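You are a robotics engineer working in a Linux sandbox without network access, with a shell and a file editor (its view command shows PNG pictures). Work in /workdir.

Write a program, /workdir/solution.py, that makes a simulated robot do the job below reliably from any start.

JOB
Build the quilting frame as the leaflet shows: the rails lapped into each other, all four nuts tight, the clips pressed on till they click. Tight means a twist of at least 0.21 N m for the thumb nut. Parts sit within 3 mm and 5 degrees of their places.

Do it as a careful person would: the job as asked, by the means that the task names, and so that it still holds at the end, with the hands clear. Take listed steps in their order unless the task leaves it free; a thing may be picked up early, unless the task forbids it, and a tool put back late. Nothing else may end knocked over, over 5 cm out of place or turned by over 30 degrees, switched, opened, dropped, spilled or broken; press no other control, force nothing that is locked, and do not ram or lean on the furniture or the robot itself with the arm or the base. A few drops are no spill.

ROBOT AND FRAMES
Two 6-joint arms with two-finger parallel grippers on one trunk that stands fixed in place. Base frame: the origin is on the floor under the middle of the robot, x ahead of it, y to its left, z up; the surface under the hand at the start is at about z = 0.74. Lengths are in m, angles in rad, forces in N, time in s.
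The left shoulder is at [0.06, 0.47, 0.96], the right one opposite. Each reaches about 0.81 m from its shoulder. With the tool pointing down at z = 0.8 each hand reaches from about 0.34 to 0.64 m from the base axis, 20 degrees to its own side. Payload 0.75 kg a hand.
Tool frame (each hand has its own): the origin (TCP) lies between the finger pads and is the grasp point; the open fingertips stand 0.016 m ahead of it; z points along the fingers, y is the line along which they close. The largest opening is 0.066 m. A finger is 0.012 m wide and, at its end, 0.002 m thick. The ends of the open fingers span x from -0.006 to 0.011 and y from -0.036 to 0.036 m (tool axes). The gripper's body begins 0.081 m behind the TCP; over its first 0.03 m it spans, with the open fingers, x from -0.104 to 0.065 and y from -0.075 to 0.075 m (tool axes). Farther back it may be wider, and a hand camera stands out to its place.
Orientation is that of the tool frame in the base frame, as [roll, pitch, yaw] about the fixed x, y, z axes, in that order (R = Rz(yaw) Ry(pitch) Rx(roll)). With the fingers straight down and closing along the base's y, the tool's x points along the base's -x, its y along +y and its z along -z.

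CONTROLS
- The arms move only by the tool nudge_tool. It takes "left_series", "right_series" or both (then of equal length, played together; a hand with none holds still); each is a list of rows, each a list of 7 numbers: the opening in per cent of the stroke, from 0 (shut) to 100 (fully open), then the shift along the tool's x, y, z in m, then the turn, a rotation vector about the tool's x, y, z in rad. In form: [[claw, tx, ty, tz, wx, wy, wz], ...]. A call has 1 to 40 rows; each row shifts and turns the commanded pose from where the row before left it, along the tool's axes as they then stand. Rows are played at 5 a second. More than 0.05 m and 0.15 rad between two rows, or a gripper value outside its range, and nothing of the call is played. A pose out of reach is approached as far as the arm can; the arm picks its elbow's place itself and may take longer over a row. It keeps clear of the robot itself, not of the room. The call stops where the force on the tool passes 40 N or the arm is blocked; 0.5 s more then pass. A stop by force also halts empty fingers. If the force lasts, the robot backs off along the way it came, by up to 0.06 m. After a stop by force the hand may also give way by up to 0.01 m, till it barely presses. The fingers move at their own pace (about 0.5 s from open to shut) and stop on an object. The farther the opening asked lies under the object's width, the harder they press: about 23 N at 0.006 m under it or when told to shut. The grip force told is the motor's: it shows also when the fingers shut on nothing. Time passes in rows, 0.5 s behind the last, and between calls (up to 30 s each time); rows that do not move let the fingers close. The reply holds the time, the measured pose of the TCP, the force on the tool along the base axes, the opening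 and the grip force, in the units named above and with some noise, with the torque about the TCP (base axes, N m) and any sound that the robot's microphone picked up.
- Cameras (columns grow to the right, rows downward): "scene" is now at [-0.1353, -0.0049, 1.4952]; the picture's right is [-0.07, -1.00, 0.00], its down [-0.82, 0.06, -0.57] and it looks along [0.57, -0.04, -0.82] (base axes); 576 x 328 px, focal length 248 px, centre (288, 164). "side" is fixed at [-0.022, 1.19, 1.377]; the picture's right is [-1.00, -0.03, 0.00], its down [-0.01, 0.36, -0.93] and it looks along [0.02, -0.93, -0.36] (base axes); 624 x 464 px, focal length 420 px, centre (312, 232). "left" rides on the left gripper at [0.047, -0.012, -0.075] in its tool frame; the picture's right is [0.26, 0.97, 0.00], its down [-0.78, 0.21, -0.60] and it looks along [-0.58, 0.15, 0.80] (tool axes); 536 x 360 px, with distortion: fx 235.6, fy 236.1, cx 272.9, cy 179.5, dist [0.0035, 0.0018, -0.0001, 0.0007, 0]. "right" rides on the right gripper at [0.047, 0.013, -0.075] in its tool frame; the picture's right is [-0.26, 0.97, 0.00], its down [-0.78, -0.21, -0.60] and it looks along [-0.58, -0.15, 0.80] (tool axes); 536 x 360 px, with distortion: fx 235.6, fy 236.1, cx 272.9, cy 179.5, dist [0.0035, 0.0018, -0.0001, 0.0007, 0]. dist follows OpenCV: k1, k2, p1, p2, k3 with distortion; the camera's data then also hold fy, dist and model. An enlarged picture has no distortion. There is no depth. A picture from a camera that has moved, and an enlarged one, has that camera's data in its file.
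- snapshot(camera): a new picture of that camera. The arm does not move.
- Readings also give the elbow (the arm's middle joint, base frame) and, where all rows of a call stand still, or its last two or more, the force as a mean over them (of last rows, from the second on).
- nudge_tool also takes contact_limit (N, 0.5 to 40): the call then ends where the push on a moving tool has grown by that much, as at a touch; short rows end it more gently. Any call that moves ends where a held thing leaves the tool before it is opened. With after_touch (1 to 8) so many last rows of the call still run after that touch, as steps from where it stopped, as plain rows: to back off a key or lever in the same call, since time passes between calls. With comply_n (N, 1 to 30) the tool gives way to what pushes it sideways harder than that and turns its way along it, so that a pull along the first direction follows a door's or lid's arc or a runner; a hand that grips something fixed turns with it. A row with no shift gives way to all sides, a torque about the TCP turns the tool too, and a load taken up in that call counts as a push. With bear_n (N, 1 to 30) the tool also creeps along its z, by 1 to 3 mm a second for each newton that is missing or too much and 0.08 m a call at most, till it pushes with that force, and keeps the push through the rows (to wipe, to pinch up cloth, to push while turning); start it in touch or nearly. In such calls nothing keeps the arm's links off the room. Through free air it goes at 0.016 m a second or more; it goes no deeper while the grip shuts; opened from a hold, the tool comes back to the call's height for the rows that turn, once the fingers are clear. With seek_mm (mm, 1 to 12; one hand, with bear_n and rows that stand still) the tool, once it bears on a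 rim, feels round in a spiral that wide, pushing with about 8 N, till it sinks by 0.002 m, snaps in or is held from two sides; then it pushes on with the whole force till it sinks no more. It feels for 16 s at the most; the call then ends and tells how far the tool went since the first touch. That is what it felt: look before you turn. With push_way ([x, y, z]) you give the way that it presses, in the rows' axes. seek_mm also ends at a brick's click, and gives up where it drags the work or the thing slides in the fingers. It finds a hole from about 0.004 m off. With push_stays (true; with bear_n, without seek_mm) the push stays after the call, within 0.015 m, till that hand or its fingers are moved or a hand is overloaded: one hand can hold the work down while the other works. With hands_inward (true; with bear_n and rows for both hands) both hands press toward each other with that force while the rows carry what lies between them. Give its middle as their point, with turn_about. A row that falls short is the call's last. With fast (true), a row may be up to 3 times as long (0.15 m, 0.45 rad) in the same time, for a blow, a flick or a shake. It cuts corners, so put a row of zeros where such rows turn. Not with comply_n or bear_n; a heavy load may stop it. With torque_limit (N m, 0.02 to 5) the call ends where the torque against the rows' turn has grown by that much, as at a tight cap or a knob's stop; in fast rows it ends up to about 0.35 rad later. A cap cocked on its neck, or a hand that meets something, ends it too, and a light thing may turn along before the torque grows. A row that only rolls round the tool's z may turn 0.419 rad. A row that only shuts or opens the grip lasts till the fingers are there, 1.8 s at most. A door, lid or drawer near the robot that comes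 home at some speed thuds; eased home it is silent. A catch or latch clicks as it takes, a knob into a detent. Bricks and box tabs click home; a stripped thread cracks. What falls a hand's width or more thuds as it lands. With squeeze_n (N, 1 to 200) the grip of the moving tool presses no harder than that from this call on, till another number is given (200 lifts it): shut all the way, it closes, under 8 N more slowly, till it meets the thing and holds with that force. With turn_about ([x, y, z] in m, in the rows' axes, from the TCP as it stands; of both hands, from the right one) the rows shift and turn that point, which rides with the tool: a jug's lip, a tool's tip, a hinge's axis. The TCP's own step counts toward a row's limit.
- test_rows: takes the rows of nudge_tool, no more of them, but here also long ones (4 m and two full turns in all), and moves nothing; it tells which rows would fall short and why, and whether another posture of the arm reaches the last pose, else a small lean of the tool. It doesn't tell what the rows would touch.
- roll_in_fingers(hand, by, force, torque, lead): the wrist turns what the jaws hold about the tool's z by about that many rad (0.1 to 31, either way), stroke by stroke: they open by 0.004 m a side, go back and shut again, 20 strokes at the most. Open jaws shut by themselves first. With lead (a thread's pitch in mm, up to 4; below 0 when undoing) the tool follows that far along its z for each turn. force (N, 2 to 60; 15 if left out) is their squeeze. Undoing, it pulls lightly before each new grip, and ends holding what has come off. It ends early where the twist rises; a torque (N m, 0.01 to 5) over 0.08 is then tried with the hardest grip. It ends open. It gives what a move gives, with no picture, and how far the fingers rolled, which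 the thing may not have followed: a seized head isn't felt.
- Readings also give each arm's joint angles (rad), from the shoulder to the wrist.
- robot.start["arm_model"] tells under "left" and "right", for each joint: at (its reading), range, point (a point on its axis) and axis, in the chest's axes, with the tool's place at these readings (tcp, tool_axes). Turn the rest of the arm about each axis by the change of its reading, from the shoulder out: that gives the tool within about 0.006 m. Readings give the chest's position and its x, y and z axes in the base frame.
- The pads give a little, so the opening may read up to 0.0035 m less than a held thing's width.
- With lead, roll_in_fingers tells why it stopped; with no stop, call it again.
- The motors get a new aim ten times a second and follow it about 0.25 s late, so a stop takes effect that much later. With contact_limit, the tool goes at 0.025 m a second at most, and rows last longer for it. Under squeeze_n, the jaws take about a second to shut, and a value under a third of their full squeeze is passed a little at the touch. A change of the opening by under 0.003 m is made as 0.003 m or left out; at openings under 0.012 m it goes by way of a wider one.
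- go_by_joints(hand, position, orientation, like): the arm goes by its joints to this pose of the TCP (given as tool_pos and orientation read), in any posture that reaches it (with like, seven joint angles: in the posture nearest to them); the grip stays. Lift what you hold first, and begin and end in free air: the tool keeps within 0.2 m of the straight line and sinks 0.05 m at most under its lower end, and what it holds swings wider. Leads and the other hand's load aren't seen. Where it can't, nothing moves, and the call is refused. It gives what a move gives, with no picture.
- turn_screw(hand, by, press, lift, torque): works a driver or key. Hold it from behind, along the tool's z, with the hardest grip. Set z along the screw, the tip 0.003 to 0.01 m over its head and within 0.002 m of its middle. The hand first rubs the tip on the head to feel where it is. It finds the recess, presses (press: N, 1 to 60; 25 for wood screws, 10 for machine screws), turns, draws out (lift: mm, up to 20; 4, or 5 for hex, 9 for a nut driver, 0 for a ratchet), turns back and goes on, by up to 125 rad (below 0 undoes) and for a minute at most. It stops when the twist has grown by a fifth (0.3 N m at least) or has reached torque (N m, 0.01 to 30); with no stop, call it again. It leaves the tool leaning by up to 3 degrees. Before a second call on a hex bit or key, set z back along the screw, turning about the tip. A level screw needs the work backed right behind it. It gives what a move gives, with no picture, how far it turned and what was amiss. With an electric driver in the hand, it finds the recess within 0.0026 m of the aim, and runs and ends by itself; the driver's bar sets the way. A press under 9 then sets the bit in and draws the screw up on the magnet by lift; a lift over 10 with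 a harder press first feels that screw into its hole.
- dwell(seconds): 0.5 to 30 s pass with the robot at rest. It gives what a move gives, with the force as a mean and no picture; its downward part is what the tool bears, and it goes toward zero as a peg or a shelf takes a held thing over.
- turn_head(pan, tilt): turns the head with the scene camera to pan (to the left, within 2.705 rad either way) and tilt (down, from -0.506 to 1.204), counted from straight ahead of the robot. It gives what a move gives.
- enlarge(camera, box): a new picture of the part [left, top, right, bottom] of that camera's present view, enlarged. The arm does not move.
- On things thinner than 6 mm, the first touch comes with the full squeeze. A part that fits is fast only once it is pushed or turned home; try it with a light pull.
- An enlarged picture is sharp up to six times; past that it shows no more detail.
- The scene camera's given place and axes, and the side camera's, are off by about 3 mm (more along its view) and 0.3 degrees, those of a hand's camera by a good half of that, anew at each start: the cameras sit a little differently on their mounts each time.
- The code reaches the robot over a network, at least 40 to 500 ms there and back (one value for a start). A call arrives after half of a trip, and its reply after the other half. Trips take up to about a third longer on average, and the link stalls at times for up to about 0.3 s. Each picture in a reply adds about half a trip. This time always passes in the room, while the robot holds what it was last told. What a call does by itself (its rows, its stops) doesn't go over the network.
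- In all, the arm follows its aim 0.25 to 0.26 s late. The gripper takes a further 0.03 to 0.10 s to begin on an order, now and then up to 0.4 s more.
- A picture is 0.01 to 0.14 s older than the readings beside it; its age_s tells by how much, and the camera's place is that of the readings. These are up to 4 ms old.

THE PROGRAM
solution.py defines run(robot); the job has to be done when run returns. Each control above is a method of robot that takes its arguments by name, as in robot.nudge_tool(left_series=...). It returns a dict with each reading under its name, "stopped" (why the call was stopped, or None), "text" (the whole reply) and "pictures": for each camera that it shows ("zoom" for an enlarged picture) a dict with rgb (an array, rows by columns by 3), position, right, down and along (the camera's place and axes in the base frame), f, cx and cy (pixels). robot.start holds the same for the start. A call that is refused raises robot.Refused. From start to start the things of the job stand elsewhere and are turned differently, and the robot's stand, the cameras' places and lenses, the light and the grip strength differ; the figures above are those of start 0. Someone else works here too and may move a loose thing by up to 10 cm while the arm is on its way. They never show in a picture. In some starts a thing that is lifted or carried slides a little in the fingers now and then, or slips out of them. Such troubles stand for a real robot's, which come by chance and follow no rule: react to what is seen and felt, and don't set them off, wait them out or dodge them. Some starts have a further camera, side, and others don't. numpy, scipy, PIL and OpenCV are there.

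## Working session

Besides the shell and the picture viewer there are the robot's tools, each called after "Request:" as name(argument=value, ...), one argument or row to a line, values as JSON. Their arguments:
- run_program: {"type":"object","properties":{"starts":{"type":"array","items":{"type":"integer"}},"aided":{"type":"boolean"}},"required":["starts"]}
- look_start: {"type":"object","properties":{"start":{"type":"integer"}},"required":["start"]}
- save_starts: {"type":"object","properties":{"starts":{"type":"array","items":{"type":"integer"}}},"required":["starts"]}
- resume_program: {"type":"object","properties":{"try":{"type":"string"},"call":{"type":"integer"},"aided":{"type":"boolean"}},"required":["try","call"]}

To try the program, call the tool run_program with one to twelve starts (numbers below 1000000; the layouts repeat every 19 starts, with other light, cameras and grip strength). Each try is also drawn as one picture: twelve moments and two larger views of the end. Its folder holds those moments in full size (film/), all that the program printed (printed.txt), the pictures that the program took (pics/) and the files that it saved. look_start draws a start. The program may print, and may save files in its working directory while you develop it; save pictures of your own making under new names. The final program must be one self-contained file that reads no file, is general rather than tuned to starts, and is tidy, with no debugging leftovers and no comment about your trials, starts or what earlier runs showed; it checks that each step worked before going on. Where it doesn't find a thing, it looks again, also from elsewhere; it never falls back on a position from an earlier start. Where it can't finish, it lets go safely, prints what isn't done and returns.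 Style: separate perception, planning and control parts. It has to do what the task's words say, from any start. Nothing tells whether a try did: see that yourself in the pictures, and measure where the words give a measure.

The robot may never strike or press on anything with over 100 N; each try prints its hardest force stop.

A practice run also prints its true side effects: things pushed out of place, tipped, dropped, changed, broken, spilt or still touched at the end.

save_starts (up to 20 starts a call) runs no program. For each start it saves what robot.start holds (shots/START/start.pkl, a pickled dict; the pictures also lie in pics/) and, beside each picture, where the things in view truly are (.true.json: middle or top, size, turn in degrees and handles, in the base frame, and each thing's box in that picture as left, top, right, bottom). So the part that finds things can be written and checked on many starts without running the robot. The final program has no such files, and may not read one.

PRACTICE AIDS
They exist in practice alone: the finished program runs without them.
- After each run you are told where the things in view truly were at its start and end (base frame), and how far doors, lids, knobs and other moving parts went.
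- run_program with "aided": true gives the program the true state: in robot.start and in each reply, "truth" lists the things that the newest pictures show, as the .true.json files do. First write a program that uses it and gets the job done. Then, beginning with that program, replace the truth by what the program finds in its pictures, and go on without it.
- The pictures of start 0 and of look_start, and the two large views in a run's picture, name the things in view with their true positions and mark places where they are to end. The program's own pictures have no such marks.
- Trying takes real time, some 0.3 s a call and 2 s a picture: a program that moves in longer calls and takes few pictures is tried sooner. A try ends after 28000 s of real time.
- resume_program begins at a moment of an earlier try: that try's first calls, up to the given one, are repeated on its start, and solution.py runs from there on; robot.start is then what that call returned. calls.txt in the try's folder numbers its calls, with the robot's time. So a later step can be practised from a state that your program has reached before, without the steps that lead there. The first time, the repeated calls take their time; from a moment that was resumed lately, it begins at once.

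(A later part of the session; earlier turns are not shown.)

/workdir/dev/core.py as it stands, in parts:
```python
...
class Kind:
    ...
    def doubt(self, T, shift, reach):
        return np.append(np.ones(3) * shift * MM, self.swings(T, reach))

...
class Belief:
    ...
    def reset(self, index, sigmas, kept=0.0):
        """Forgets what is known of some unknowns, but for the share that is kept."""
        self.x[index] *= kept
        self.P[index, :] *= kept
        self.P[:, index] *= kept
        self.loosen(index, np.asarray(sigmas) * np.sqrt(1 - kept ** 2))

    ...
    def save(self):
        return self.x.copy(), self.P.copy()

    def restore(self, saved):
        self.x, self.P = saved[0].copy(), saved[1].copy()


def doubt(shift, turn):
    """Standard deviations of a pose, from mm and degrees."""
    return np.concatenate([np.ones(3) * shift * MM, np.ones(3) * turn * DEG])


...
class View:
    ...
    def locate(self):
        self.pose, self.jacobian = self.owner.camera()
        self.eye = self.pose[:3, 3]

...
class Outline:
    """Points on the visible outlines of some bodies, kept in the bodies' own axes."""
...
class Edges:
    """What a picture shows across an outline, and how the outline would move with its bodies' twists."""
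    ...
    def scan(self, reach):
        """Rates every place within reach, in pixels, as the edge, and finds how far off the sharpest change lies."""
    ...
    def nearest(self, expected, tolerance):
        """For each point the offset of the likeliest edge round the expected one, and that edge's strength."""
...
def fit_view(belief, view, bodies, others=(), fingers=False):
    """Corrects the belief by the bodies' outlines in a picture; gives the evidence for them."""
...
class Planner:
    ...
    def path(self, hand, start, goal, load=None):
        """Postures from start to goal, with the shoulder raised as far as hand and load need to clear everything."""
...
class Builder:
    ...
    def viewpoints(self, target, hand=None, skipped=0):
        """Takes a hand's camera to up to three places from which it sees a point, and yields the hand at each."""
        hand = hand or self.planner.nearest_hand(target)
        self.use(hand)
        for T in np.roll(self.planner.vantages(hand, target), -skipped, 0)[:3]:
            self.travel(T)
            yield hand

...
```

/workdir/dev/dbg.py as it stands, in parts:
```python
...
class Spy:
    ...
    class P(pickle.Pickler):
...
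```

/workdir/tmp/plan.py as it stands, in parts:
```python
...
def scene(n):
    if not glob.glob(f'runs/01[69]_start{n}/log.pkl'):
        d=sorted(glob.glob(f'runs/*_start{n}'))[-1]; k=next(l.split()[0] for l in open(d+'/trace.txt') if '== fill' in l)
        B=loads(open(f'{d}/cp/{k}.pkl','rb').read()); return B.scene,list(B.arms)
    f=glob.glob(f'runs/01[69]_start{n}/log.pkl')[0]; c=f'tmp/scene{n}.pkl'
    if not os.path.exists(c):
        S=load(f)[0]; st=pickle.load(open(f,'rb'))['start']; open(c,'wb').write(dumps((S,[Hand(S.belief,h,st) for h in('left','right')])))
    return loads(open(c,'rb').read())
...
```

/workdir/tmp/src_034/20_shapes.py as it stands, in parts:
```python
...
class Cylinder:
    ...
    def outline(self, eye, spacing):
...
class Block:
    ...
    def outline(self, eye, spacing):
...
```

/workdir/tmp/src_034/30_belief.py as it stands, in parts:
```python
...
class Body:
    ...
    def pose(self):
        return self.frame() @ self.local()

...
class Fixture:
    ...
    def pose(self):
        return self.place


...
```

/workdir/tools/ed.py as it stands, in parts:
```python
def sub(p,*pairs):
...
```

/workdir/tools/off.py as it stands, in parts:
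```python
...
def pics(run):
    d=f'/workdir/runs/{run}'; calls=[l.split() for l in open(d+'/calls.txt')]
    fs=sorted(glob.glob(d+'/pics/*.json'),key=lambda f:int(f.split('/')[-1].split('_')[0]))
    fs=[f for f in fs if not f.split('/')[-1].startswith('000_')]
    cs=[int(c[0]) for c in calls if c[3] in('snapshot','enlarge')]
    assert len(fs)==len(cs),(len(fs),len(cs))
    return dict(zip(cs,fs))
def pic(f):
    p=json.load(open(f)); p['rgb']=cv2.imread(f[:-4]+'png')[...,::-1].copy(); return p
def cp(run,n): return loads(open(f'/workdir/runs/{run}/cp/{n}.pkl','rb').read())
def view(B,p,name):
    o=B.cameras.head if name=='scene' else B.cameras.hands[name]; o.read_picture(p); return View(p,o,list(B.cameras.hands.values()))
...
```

```bash
cd /workdir; cat > tmp/fing.py <<'E'
import sys; sys.path.insert(0,'/workdir/tools')
from off import *
import re
def finger_fit(B,v,hand,wide):
    if wide: B.scene.belief.reset(hand.mount_index,doubt(2,0.25)); v.locate(); fit_view(B.scene.belief,v,[],(),True)
    o=Outline(v,[],(),True); e=Edges(o); e.scan(8); f,s=e.nearest(0*e.noise,3*e.noise)
    return np.mean((abs(f)<3*e.noise)&(s>.25))
for d in sorted(glob.glob(f'/workdir/runs/03[24]_*')):
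    run=d.split('/')[-1]; P=pics(run); n=[int(l.split()[0]) for l in open(d+'/trace.txt') if '== fill' in l]; B=cp(run,n[min(6,len(n)-1)]); out=run[9:]
    for h in('left','right'):
        H=B.cameras.hands[h]; x0=B.scene.belief.save(); m=B.scene.belief.x[H.mount_index].copy(); R=[]
        for k in [k for k in P if P[k].endswith(h+'.json')][:4]:
            B.scene.belief.restore(x0); H.width=0.0659; v=view(B,pic(P[k]),h); a=finger_fit(B,v,H,False); b=finger_fit(B,v,H,True)
            R.append([a,b,*B.scene.belief.x[H.mount_index][:3]*1e3])
        B.scene.belief.restore(x0); R=np.array(R); md=np.median(R,0)
        out+=' | %s run %.2f own %.2f min %.2f  %5.1f%5.1f%5.1f  d%5.1f%5.1f%5.1f ptp %.1f'%(h[0],md[0],md[1],R[:,1].min(),*md[2:],*(m[:3]*1e3-md[2:]),np.ptp(R[:,2:],axis=0).max())
    print(out)
E
python3 tmp/fing.py
```

```text
101 | l run 0.85 own 0.83 min 0.75    0.5 -0.1 -1.9  d  0.2  0.2 -0.4 ptp 0.5 | r run 1.00 own 1.00 min 0.89   -0.5  0.8  1.8  d  0.2 -0.2  0.1 ptp 0.3
103 | l run 0.89 own 0.88 min 0.78   -0.8  0.6 -1.0  d  0.1  0.1 -0.2 ptp 0.1 | r run 0.99 own 0.97 min 0.97   -2.3  0.3  1.8  d  0.3  0.1  0.2 ptp 0.3
104 | l run 0.92 own 0.88 min 0.78   -2.9  0.2  1.5  d -0.1 -0.1  0.5 ptp 1.8 | r run 1.00 own 1.00 min 0.97   -0.4  1.4 -1.6  d  0.2 -0.0 -0.4 ptp 0.1
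105 | l run 0.92 own 0.92 min 0.72    1.2  1.7 -1.6  d  0.2  0.1 -0.4 ptp 0.2 | r run 1.00 own 1.00 min 0.97    2.5 -1.1 -2.1  d  0.3 -0.2 -0.5 ptp 0.2
106 | l run 0.88 own 0.90 min 0.75   -0.3  0.2 -0.4  d  0.3  0.2 -0.1 ptp 0.4 | r run 0.99 own 0.99 min 0.97    0.3 -0.7 -1.2  d -0.0 -0.2 -0.4 ptp 0.1
107 | l run 0.93 own 0.93 min 0.78   -3.2  0.6  1.4  d -0.3  0.1 -0.0 ptp 0.3 | r run 1.00 own 1.00 min 0.97   -1.5 -0.3  2.4  d  0.2  0.1  0.6 ptp 0.2
108 | l run 0.82 own 0.90 min 0.69   -0.8 -1.3 -1.3  d  0.0 -0.2  0.3 ptp 1.9 | r run 1.00 own 1.00 min 0.97   -1.4 -1.8  0.7  d  0.1  0.1  0.1 ptp 0.1
109 | l run 0.90 own 0.94 min 0.69   -0.6  0.5  1.3  d  0.2 -0.3  0.0 ptp 1.9 | r run 0.99 own 0.99 min 0.97   -1.8  0.1 -0.4  d -0.0 -0.2 -0.2 ptp 0.2
110 | l run 0.94 own 0.93 min 0.69   -0.2 -0.6 -0.4  d -0.0  0.1 -0.2 ptp 0.2 | r run 1.00 own 1.00 min 0.94    0.1 -0.6  0.4  d  0.3 -0.1 -0.1 ptp 0.2
111 | l run 0.89 own 0.89 min 0.72   -1.4 -0.7 -1.6  d  0.1 -0.1 -0.4 ptp 0.1 | r run 0.99 own 0.99 min 0.94    0.0  0.6 -1.0  d  0.2 -0.1 -0.4 ptp 0.2
113 | l run 0.90 own 0.93 min 0.69   -1.1 -0.1  1.5  d -0.1  0.1 -0.1 ptp 1.4 | r run 0.99 own 0.97 min 0.97    0.0  1.0  0.1  d  0.3 -0.5 -0.2 ptp 0.4
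99 | l run 0.90 own 0.90 min 0.86   -0.9 -1.1  1.4  d  0.4  0.0  0.4 ptp 0.4 | r run 1.00 own 1.00 min 0.97   -0.5  0.1 -0.3  d  0.1 -0.1 -0.1 ptp 0.2
307 | l run 0.92 own 0.92 min 0.72   -0.2  1.8 -0.2  d  0.0 -0.5 -0.0 ptp 0.5 | r run 1.00 own 1.00 min 1.00   -0.7  0.7  1.1  d  0.1 -0.1  0.2 ptp 0.2
308 | l run 0.86 own 0.88 min 0.78   -2.9 -0.2  0.1  d  0.1  0.3 -0.1 ptp 0.3 | r run 1.00 own 1.00 min 0.97   -0.4  0.1  1.2  d  0.1 -0.3 -0.1 ptp 0.1
310 | l run 0.88 own 0.89 min 0.69   -1.6 -0.5  2.6  d  0.2  0.2  0.3 ptp 0.4 | r run 0.99 own 0.99 min 0.92    1.2  0.9 -0.8  d  0.3 -0.1  0.1 ptp 0.2
311 | l run 0.90 own 0.94 min 0.69   -1.6 -0.9  0.8  d -0.1 -0.1  0.2 ptp 0.9 | r run 0.99 own 0.99 min 0.94   -0.4 -0.4 -0.7  d  0.3 -0.3 -0.3 ptp 0.3
312 | l run 0.90 own 0.89 min 0.78    1.9  0.6 -1.3  d  0.3  0.1 -0.3 ptp 0.3 | r run 0.97 own 0.99 min 0.97   -0.8 -0.7  3.1  d  0.2 -0.1  0.2 ptp 0.4
313 | l run 0.96 own 0.96 min 0.81   -2.1  0.8 -0.4  d -0.0 -0.3 -0.0 ptp 0.1 | r run 0.99 own 0.99 min 0.94   -0.0  0.4  0.4  d  0.2 -0.0  0.2 ptp 0.1
314 | l run 0.86 own 0.88 min 0.72   -1.9 -0.2  0.3  d -0.2 -0.1  0.2 ptp 1.3 | r run 0.99 own 0.99 min 0.97    1.0 -1.1 -0.9  d  0.4  0.2 -0.0 ptp 0.1
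315 | l run 0.85 own 0.86 min 0.75    2.4 -0.8 -3.4  d  0.5 -0.5 -0.7 ptp 0.6 | r run 0.97 own 0.99 min 0.94   -2.2  1.0  0.5  d -0.0 -0.3 -0.2 ptp 0.2
316 | l run 0.89 own 0.89 min 0.69   -0.4 -1.3  0.1  d -0.0  0.1 -0.4 ptp 0.3 | r run 0.32 own 1.00 min 0.94   -1.4  0.1  1.3  d -0.7 -1.4 -0.9 ptp 0.2
317 | l run 0.83 own 0.92 min 0.67   -0.8  0.1 -0.3  d  0.2  0.1 -0.0 ptp 1.2 | r run 1.00 own 0.99 min 0.97   -1.2  1.3  2.3  d  0.2 -0.1 -0.0 ptp 0.1
318 | l run 0.44 own 0.96 min 0.75    2.5 -1.7 -0.9  d -0.3  1.4 -0.7 ptp 0.2 | r run 1.00 own 1.00 min 0.94    0.7  0.8  0.7  d -0.2 -0.3 -0.2 ptp 0.2
319 | l run 0.99 own 0.99 min 0.75    1.2  0.5 -2.0  d -0.2 -0.2 -0.3 ptp 0.4 | r run 1.00 own 1.00 min 0.94   -1.1  0.5 -0.2  d -0.1 -0.0 -0.1 ptp 0.2
```

```bash
cd /workdir; python3 - <<'E'
import sys; sys.path.insert(0,'tools')
from ed import sub
sub('35_','''    for body, amount, found in zip(bodies, sought, outline.sum(worth * edges.agree)):
        if amount:
            evidence.sought[body], evidence.found[body] = amount, found
''','''    for owner, amount, found in zip(bodies or outline.owners, sought, outline.sum(worth * edges.agree)):
        if amount:
            evidence.sought[owner], evidence.found[owner] = amount, found
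''','''    """Corrects the belief by the bodies' outlines in a picture; gives the evidence for them."""''',
'''    """Corrects the belief by outlines in a picture; gives the evidence for the bodies, or else for the fingers."""''')
sub('70_','''    def get_bearings(self):
''','''    def find_fingers(self, hand):
        """Finds how a hand's camera sits, from the picture in which the fingers show best."""
        belief, trials = self.scene.belief, []
        before = belief.save()
        for view in map(self.cameras.whole, self.viewpoints(self.scene.trays[0].pose()[:3, 3], hand)):
            trials.append((fit_view(belief, view, [], fingers=True).found[hand], belief.save()))
            belief.restore(before)
        belief.restore(max(trials, key=first)[1])

    def get_bearings(self):
''')
E
sed -n '1,/^class Body/p' src/30_belief.py; sed -n '/^class Kind/,$p' src/20_shapes.py; cat dev/drops.py
```

```text
# ======================================================================================
# Perception: one Kalman filter holds the errors of arms and cameras and the parts' poses
# ======================================================================================

class Belief:
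    CAPACITY = 320

    def __init__(self):
        self.x = np.zeros(self.CAPACITY)
        self.P = np.zeros((self.CAPACITY, self.CAPACITY))
        self.used = 0

    def add(self, sigmas):
        index = np.arange(self.used, self.used + len(sigmas))
        self.used += len(sigmas)
        self.reset(index, sigmas)
        return index

    def reset(self, index, sigmas, kept=0.0):
        """Forgets what is known of some unknowns, but for the share that is kept."""
        self.x[index] *= kept
        self.P[index, :] *= kept
        self.P[:, index] *= kept
        self.loosen(index, np.asarray(sigmas) * np.sqrt(1 - kept ** 2))

    def loosen(self, index, sigmas):
        self.P[index, index] += np.square(sigmas)

    def save(self):
        return self.x.copy(), self.P.copy()

    def restore(self, saved):
        self.x, self.P = saved[0].copy(), saved[1].copy()


def doubt(shift, turn):
    """Standard deviations of a pose, from mm and degrees."""
    return np.concatenate([np.ones(3) * shift * MM, np.ones(3) * turn * DEG])


class Body:
class Kind:
    """A sort of thing. Its first rest is the right way up; the others are ways in which it may have fallen."""

    def __init__(self, name, materials, hull, solids=(), bores=(), rests=(), reversible=False):
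        self.name, self.materials, self.hull = name, materials, hull
        self.solids, self.bores = list(solids) or [hull], list(bores)
        self.round, self.reversible = isinstance(hull, Cylinder), reversible
        self.extent = np.array([2 * hull.radius] * 2 + [hull.top]) if self.round else hull.high - hull.low
        self.height, self.small = self.extent[2], self.extent.max() < 0.05
        self.middle = Z * self.height / 2
        self.marks = np.array([bore.at for bore in bores if bore.facing < 0] or [0 * X] * self.round
                              or [X * self.extent[0] / 2, -X * self.extent[0] / 2])
        self.corners = box_corners(np.min([s.low for s in self.solids], 0), np.max([s.high for s in self.solids], 0))
        self.rests = [rotation(np.multiply(turn, DEG)) for turn in [(0, 0, 0), *rests]]
        spins = [rotation(Z * angle * DEG) for angle in range(0, 360, 10 if self.round else 180)]
        spins += [R @ rotation(Y * np.pi) for R in spins if reversible]
        self.symmetries = np.array([pose(self.middle - R @ self.middle, R) for R in spins])

    def bounds(self, T):
        corners = apply(T, self.corners)
        return corners.min(axis=0), corners.max(axis=0)

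    def resting(self, point, yaw, rest=np.eye(3)):
        """The pose of the thing lying in a rest with its middle over a point of a level surface."""
        return pose(point + Z * (np.abs(rest[2]) @ self.extent) / 2, rotation(Z * yaw) @ rest) @ pose(-self.middle)

    def swings(self, T, reach):
        """The turns about the three axes that move its ends by so many mm, when it lies as at T."""
        extent = np.abs(T[:3, :3]) @ self.extent
        return 2 * reach * MM / np.sqrt(extent @ extent - extent ** 2)

    def doubt(self, T, shift, reach):
        return np.append(np.ones(3) * shift * MM, self.swings(T, reach))

    def levelled(self, T):
        """The pose of a round thing, spun so that its y axis lies level."""
        return T @ pose(axes=rotation(Z * heading(T[2, :3]) * self.round))

    def upright(self, T):
        return (np.abs(T) if self.reversible else T)[..., 2, 2] > 0.72

    def settled(self, T):
        """The pose into which the thing tips when it is let go on a level surface."""
        corners, axis = apply(T, self.corners), np.argmax(np.abs(T[2, :3]))
        edge = corners[corners[:, 2] < corners[:, 2].min() + 2 * MM].mean(axis=0)
        return turned(T, swing(T[:3, axis] * np.sign(T[2, axis]), Z), edge)

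    def cloud(self, spacing=0.01):
        """Points on a grid that fills the thing's hull."""
        grid = np.meshgrid(*[np.linspace(-e / 2, e / 2, 2 + int(e / spacing)) for e in self.extent])
        points = np.stack(grid, -1).reshape(-1, 3)
        if self.round:
            points[:, :2] /= np.maximum(1, np.linalg.norm(points[:, :2], axis=1, keepdims=True) / self.hull.radius)
        return points + self.middle


def slab(length, width, height, tone=WOOD, bevel=0.5):
    return Block((-length / 2, length / 2), (-width / 2, width / 2), (0, height), tone, bevel)


def rail_kind(name, hole, lap):
    solids, bores = [slab(2 * hole - 25, 24, 16, bevel=1)], []
    for s in (-1, 1):
        solids += [Block((s * (hole - 12.5), s * (hole + 12.5)), (-12, 12), lap, WOOD, 1),
                   Block((s * (hole + 12.5), s * (hole + 24)), (-12, 12), (0, 16), WOOD, 1)]
        bores += [Bore(5, lap[1], 1, (s * hole, 0)), Bore(5, lap[0], -1, (s * hole, 0))]
    return Kind(name, {"wood": 1, "plate": 0.8, "brass": 0.6, "tray": 0.4}, slab(2 * hole + 48, 24, 16), solids, bores,
                [UPSIDE_DOWN, ON_LEFT, ON_RIGHT])


UPSIDE_DOWN, ON_LEFT, ON_RIGHT, ON_FRONT, ON_BACK = (0, 180, 0), (-90, 0, 0), (90, 0, 0), (0, 90, 0), (0, -90, 0)
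CORNERS = [(110, 75), (-110, 75), (-110, -75), (110, -75)]
BASE = Kind("base", {"plate": 1, "wood": 0.7}, slab(270, 200, 20, ORANGE, 3),
            [Block((-135, 135), (-100, 100), (2, 20), ORANGE, 3.5)]
            + [Cylinder(4, 20, 114, STEEL, 1.6, at) for at in CORNERS])
LEG = Kind("leg", {"white": 1, "black": 0.6}, Cylinder(12, 0, 60, WHITE, 1), [], [Bore(4.6, 60), Bore(4.6, 0, -1)],
           [ON_FRONT], True)
LONG_RAIL = rail_kind("long rail", 110, (0, 8))
SHORT_RAIL = rail_kind("short rail", 75, (8, 16))
WASHER = Kind("washer", {"black": 1}, Cylinder(12, 0, 5, DARK, 1), reversible=True)
NUT = Kind("thumb nut", {"brass": 1}, Cylinder(13.7, 0, 16, BRASS),
           [Cylinder(13.6, 5, 16, BRASS, 1.2), Cylinder(8.3, 0, 5, BRASS, 0.3)],
           [Bore(4.2, 16), Bore(4.2, 0, -1)], [UPSIDE_DOWN, ON_FRONT, ON_BACK])
CLIP = Kind("clip", {"teal": 1}, slab(40, 30.6, 17), [Block((-20, 20), (-15.3, 15.3), (14, 17), TEAL, 1.2)]
            + [Block((-20, 20), (s * 12.3, s * 15.3), (0, 15), TEAL) for s in (-1, 1)],
            [], [UPSIDE_DOWN, ON_LEFT, ON_RIGHT, ON_FRONT, ON_BACK])
TRAY = slab(300, 230, 8)
PARTS_TRAY = Kind("parts tray", {"tray": 1, "white": 0.5, "teal": 0.4, "brass": 0.4}, TRAY,
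                  [TRAY] + [Cylinder(4, 8, 24, WOOD, at=(x, y)) for x in (-37.5, 112.5) for y in (-81, -27, 27, 81)])
RAIL_TRAY = Kind("rail tray", {"felt": 1, "wood": 0.2}, slab(286, 206, 8), [slab(300, 220, 8)])
PLATFORM = Kind("platform", None, slab(200, 1400, 100))
EASEL = Kind("easel", None, slab(200, 450, 400))
KIT = {LONG_RAIL: 2, SHORT_RAIL: 2, LEG: 4, CLIP: 4, NUT: 4, WASHER: 4}

TABLE, RAIL_TOP = 0.74, 0.836
STUDS = np.array([(x, y, 114) for x, y in CORNERS]) * MM
"""practice: let parts fall on purpose to exercise the recovery; only one nut is tightened"""
from tracer import *
import tracer
def body(B,R):
    n=int(os.getcwd().split('start')[-1]); rng=np.random.default_rng(n)
    todo=[[LEG,NUT],[NUT,CLIP],[LEG,CLIP],[WASHER,CLIP],[SHORT_RAIL,NUT],[LEG,LONG_RAIL]][n%6]
    pick=Builder.pick
    def p(s,b,hand,hold):
        pick(s,b,hand,hold)
        if b.kind in todo:
            todo.remove(b.kind); big=b.kind.extent[0]>.1
            Ts=[turned(shifted(hand.pose(),Z*rng.uniform(.03,.06)),hand.pose()[:3,:3]@[rng.normal(0,.2 if big else .5),rng.normal(0,.1 if big or b.kind is LEG else .9),0]) for _ in range(40)]
            Ts=[T for T in Ts if s.planner.strain(hand,T)[0]<2 and np.abs(hand.kinematics.solve(T)-hand.q).max()<1.6 and s.planner.crowding(T[None],.066,b)[0]<.1]
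            if Ts: s.move(max(Ts[:3],key=lambda T:size(difference(T,hand.pose())[3:])))
            tracer.say('DROP',nm(b)); s.arm.grip(.06); s.arm.grip(0); s.expect(True)
    Builder.pick=p
    tighten=Builder.tighten; count=[0]
    def t(s,seat):
        if not count[0]: tighten(s,seat); count[0]=1
    Builder.tighten=t
    B.persist(B.get_bearings); B.persist(B.bring_base_near,heading(B.base.pose()[:3,0])); bad=[]; B.work_place=B.base.pose()
    for step in B.steps:
        for seat in sorted(step,key=B.planner.ease):
            t0=R.t
            for a in range(5):
                try:
                    if a or B.held: B.recover()
                    B.fill(seat); break
                except B.troubles as e:
                    tracer.say('CAUGHT',e)
                    if R.t-t0>350: break
            if not seat.done:
                bad.append(nm(seat))
                if seat.kind in (LEG,LONG_RAIL,SHORT_RAIL) or len(bad)>1: B.give_up(); print('GAVE UP',bad); return
                with contextlib.suppress(Trouble): B.recover()
                break
    B.park(); print('BUILT',bad); tracer.say('BUILT',bad)
```

```bash
cd /workdir; sed -n '1,/^class Kind/p' src/20_shapes.py | grep -v '^\s*$'; cat dev/dbg.py | grep -A9 "def overlay\|def true_pose"
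```

```text
# ======================================================================================
# The kit: shapes of its parts, each with its origin in the middle of its underside
# ======================================================================================
# A tone lists the ways in which a surface's log colour may stand out from what lies beside it.
DARK = [[-.33, -.33, -.33]]
ORANGE = [[1, 0, -1]]
TEAL = [[-1, 1, 0]]
BRASS = [[-0.4, 1.5, -1.1], [0.3, 0.4, -1]]
WHITE = [[.33, .33, .33], [-1, 0, 1]]
WOOD = [[1, 0, -1], [.3, .3, .3], [-.15, -.15, -.15]]
STEEL = [[-1, 0, 1], [.15, .15, .15], [-.15, -.15, -.15]]
def rounded(eye, points, tangents, outward, bevel):
    """Outline points of a solid whose edges are rounded, with their tangents and outward normals."""
    normals = unit(np.cross(tangents, points - eye))
    normals *= np.sign(np.sum(normals * outward, axis=1))[:, None]
    return points + bevel * normals, tangents, normals
def spread(length, spacing):
    count = max(1, int(length / spacing))
    return (np.arange(count) + 0.5) / count * length
class Cylinder:
    """An upright cylinder; its measures are given in mm."""
    def __init__(self, radius, bottom, top, tone, bevel=0.5, at=(0, 0)):
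        self.radius, self.bottom, self.top, self.bevel = np.array([radius, bottom, top, bevel]) * MM
        self.at, self.tone = np.array([*at, 0]) * MM, tone
        self.low, self.high = self.at + np.array([[-radius, -radius, bottom], [radius, radius, top]]) * MM
    def outline(self, eye, spacing):
        radius, bottom, top = self.radius - self.bevel, self.bottom + self.bevel, self.top - self.bevel
        facing = heading(eye - self.at)
        half = np.arccos(min(1, radius / max(size((eye - self.at)[:2]), 1e-9)))
        angles = facing + spread(2 * np.pi, min(0.4, spacing / self.radius))
        near = np.abs(wrap(angles - facing)) < half
        upper = near != (eye[2] > top)
        radial = np.stack([np.cos(angles), np.sin(angles), 0 * angles], 1)
        heights, tangents = np.where(upper, top, bottom), np.cross(Z, radial)
        outward = radial + np.where(upper, 1, -1)[:, None] * Z
        if half > 0:
            along = bottom + spread(top - bottom, spacing)
            for angle in (facing - half, facing + half):
                side = np.tile([np.cos(angle), np.sin(angle), 0], (len(along), 1))
                radial, outward = np.vstack([radial, side]), np.vstack([outward, side])
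                heights, tangents = np.append(heights, along), np.vstack([tangents, 0 * side + Z])
        return rounded(eye, self.at + radius * radial + heights[:, None] * Z, tangents, outward, self.bevel)
    def crossing(self, eye, rays):
        """Where each ray from the eye enters, in ray lengths; infinite for a miss."""
        start = (eye - self.at)[:2]
        a, b = np.sum(rays[:, :2] ** 2, axis=1) + 1e-12, rays[:, :2] @ start
        square = b * b - a * (start @ start - self.radius ** 2)
        root = np.sqrt(np.maximum(square, 0))
        ends = (np.array([self.bottom, self.top]) - eye[2]) / (rays[:, 2:] + 1e-12)
        enter, leave = np.maximum((-b - root) / a, ends.min(1)), np.minimum((root - b) / a, ends.max(1))
        return np.where((square > 0) & (enter < leave) & (enter > 0), enter, np.inf)
    def distance(self, points):
        beside = np.linalg.norm(points[..., :2] - self.at[:2], axis=-1) - self.radius
        beyond = np.maximum(self.bottom - points[..., 2], points[..., 2] - self.top)
        return np.hypot(np.maximum(beside, 0), np.maximum(beyond, 0)) + np.minimum(np.maximum(beside, beyond), 0)
class Block:
    """A box between two corners; its measures are given in mm."""
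    def __init__(self, xs, ys, zs, tone, bevel=0.5):
        self.low, self.high = np.sort([xs, ys, zs]).T * MM
        self.bevel, self.tone = bevel * MM, tone
    def outline(self, eye, spacing):
        corners = np.array([self.low + self.bevel, self.high - self.bevel])
        seen = np.array([eye < corners[0], eye > corners[1]])
        edges = [np.zeros((0, 3, 3))]
        for k, a, b in itertools.product(range(3), (0, 1), (0, 1)):
            i, j = (k + 1) % 3, (k + 2) % 3
            if seen[a, i] != seen[b, j]:
                along = corners[0, k] + spread(corners[1, k] - corners[0, k], spacing)
                edge = np.zeros((len(along), 3, 3))
                edge[:, 0, i], edge[:, 0, j], edge[:, 0, k] = corners[a, i], corners[b, j], along
                edge[:, 1, k], edge[:, 2, i], edge[:, 2, j] = 1, 2 * a - 1, 2 * b - 1
                edges.append(edge)
        return rounded(eye, *np.concatenate(edges).transpose(1, 0, 2), self.bevel)
    def crossing(self, eye, rays):
        a, b = [(corner - eye) / (rays + 1e-12) for corner in (self.low + self.bevel / 3, self.high - self.bevel / 3)]
        enter, leave = np.minimum(a, b).max(1), np.maximum(a, b).min(1)
        return np.where((enter < leave) & (enter > 0), enter, np.inf)
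    def distance(self, points):
        beyond = np.maximum(self.low - points, points - self.high)
        return np.linalg.norm(np.maximum(beyond, 0), axis=-1) + np.minimum(beyond.max(axis=-1), 0)
class Bore:
    """The mouth of an upright hole, facing up or down; its measures are given in mm."""
    bevel = 0
    def __init__(self, radius, height, facing=1, at=(0, 0), tone=DARK):
        self.radius, self.at, self.facing, self.tone = radius * MM, np.array([*at, height]) * MM, facing, tone
    def outline(self, eye, spacing):
        angles = spread(2 * np.pi, min(0.5, spacing / self.radius))
        if unit(eye - self.at)[2] * self.facing < 0.2:
            angles = angles[:0]
        radial = np.stack([np.cos(angles), np.sin(angles), 0 * angles], 1)
        return rounded(eye, self.at + self.radius * radial, np.cross(Z, radial), radial, 0)
class Kind:
def overlay(view,sc=1.5,gamma=.75):
    im=cv2.resize((255*(view.rgb/255)**gamma).astype(np.uint8),None,fx=sc,fy=sc,interpolation=cv2.INTER_CUBIC)
    m=cv2.resize(view.free().astype(np.uint8),None,fx=sc,fy=sc); cs,_=cv2.findContours(1-m,cv2.RETR_LIST,cv2.CHAIN_APPROX_SIMPLE); cv2.drawContours(im,cs,-1,(0,128,255),1)
    e=LAST.get('edges')
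    if e is not None and e.outline.view is view:
        for p,a in zip(view.project(e.outline.placed()[0]),e.agree): cv2.circle(im,tuple((((p+.5)*sc-.5)*4).round().astype(int)),5,(0,255,0) if a else (255,0,0),-1,cv2.LINE_AA,2)
    return im
def sheet(ims,cols,path):
    ims=list(ims); h=max(i.shape[0] for i in ims); w=max(i.shape[1] for i in ims)
    M=np.zeros((h*((len(ims)+cols-1)//cols),w*cols,3),np.uint8)
--
def true_pose(t): return core.pose([*t['centre'][:2],t['centre'][2]-(.057 if 'base' in t['name'] else KINDS[t['name']].height/2)],core.rotation(core.Z*t['yaw']*core.DEG))

import pickle, traceback, time
class Spy:
    """logs every call and reply"""
    def __init__(s,robot): s._r=robot; s.start=robot.start; s.Refused=robot.Refused; s.log=[]; s.truth=robot.start.get('truth')
    def __getattr__(s,name):
        f=getattr(s._r,name)
        def g(**kw):
            r=f(**kw); s.log.append((name,kw,r)); s.truth=r.get('truth') or s.truth; return r
```

```bash
cd /workdir; wc -l src/*.py
```

```text
   112 src/00_head.py
    49 src/10_kin.py
   212 src/20_shapes.py
   288 src/30_belief.py
   206 src/35_fit.py
   124 src/38_overview.py
    36 src/40_scene.py
   195 src/42_world.py
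   420 src/50_plan.py
   143 src/60_arm.py
   549 src/70_build.py
  2334 total
```

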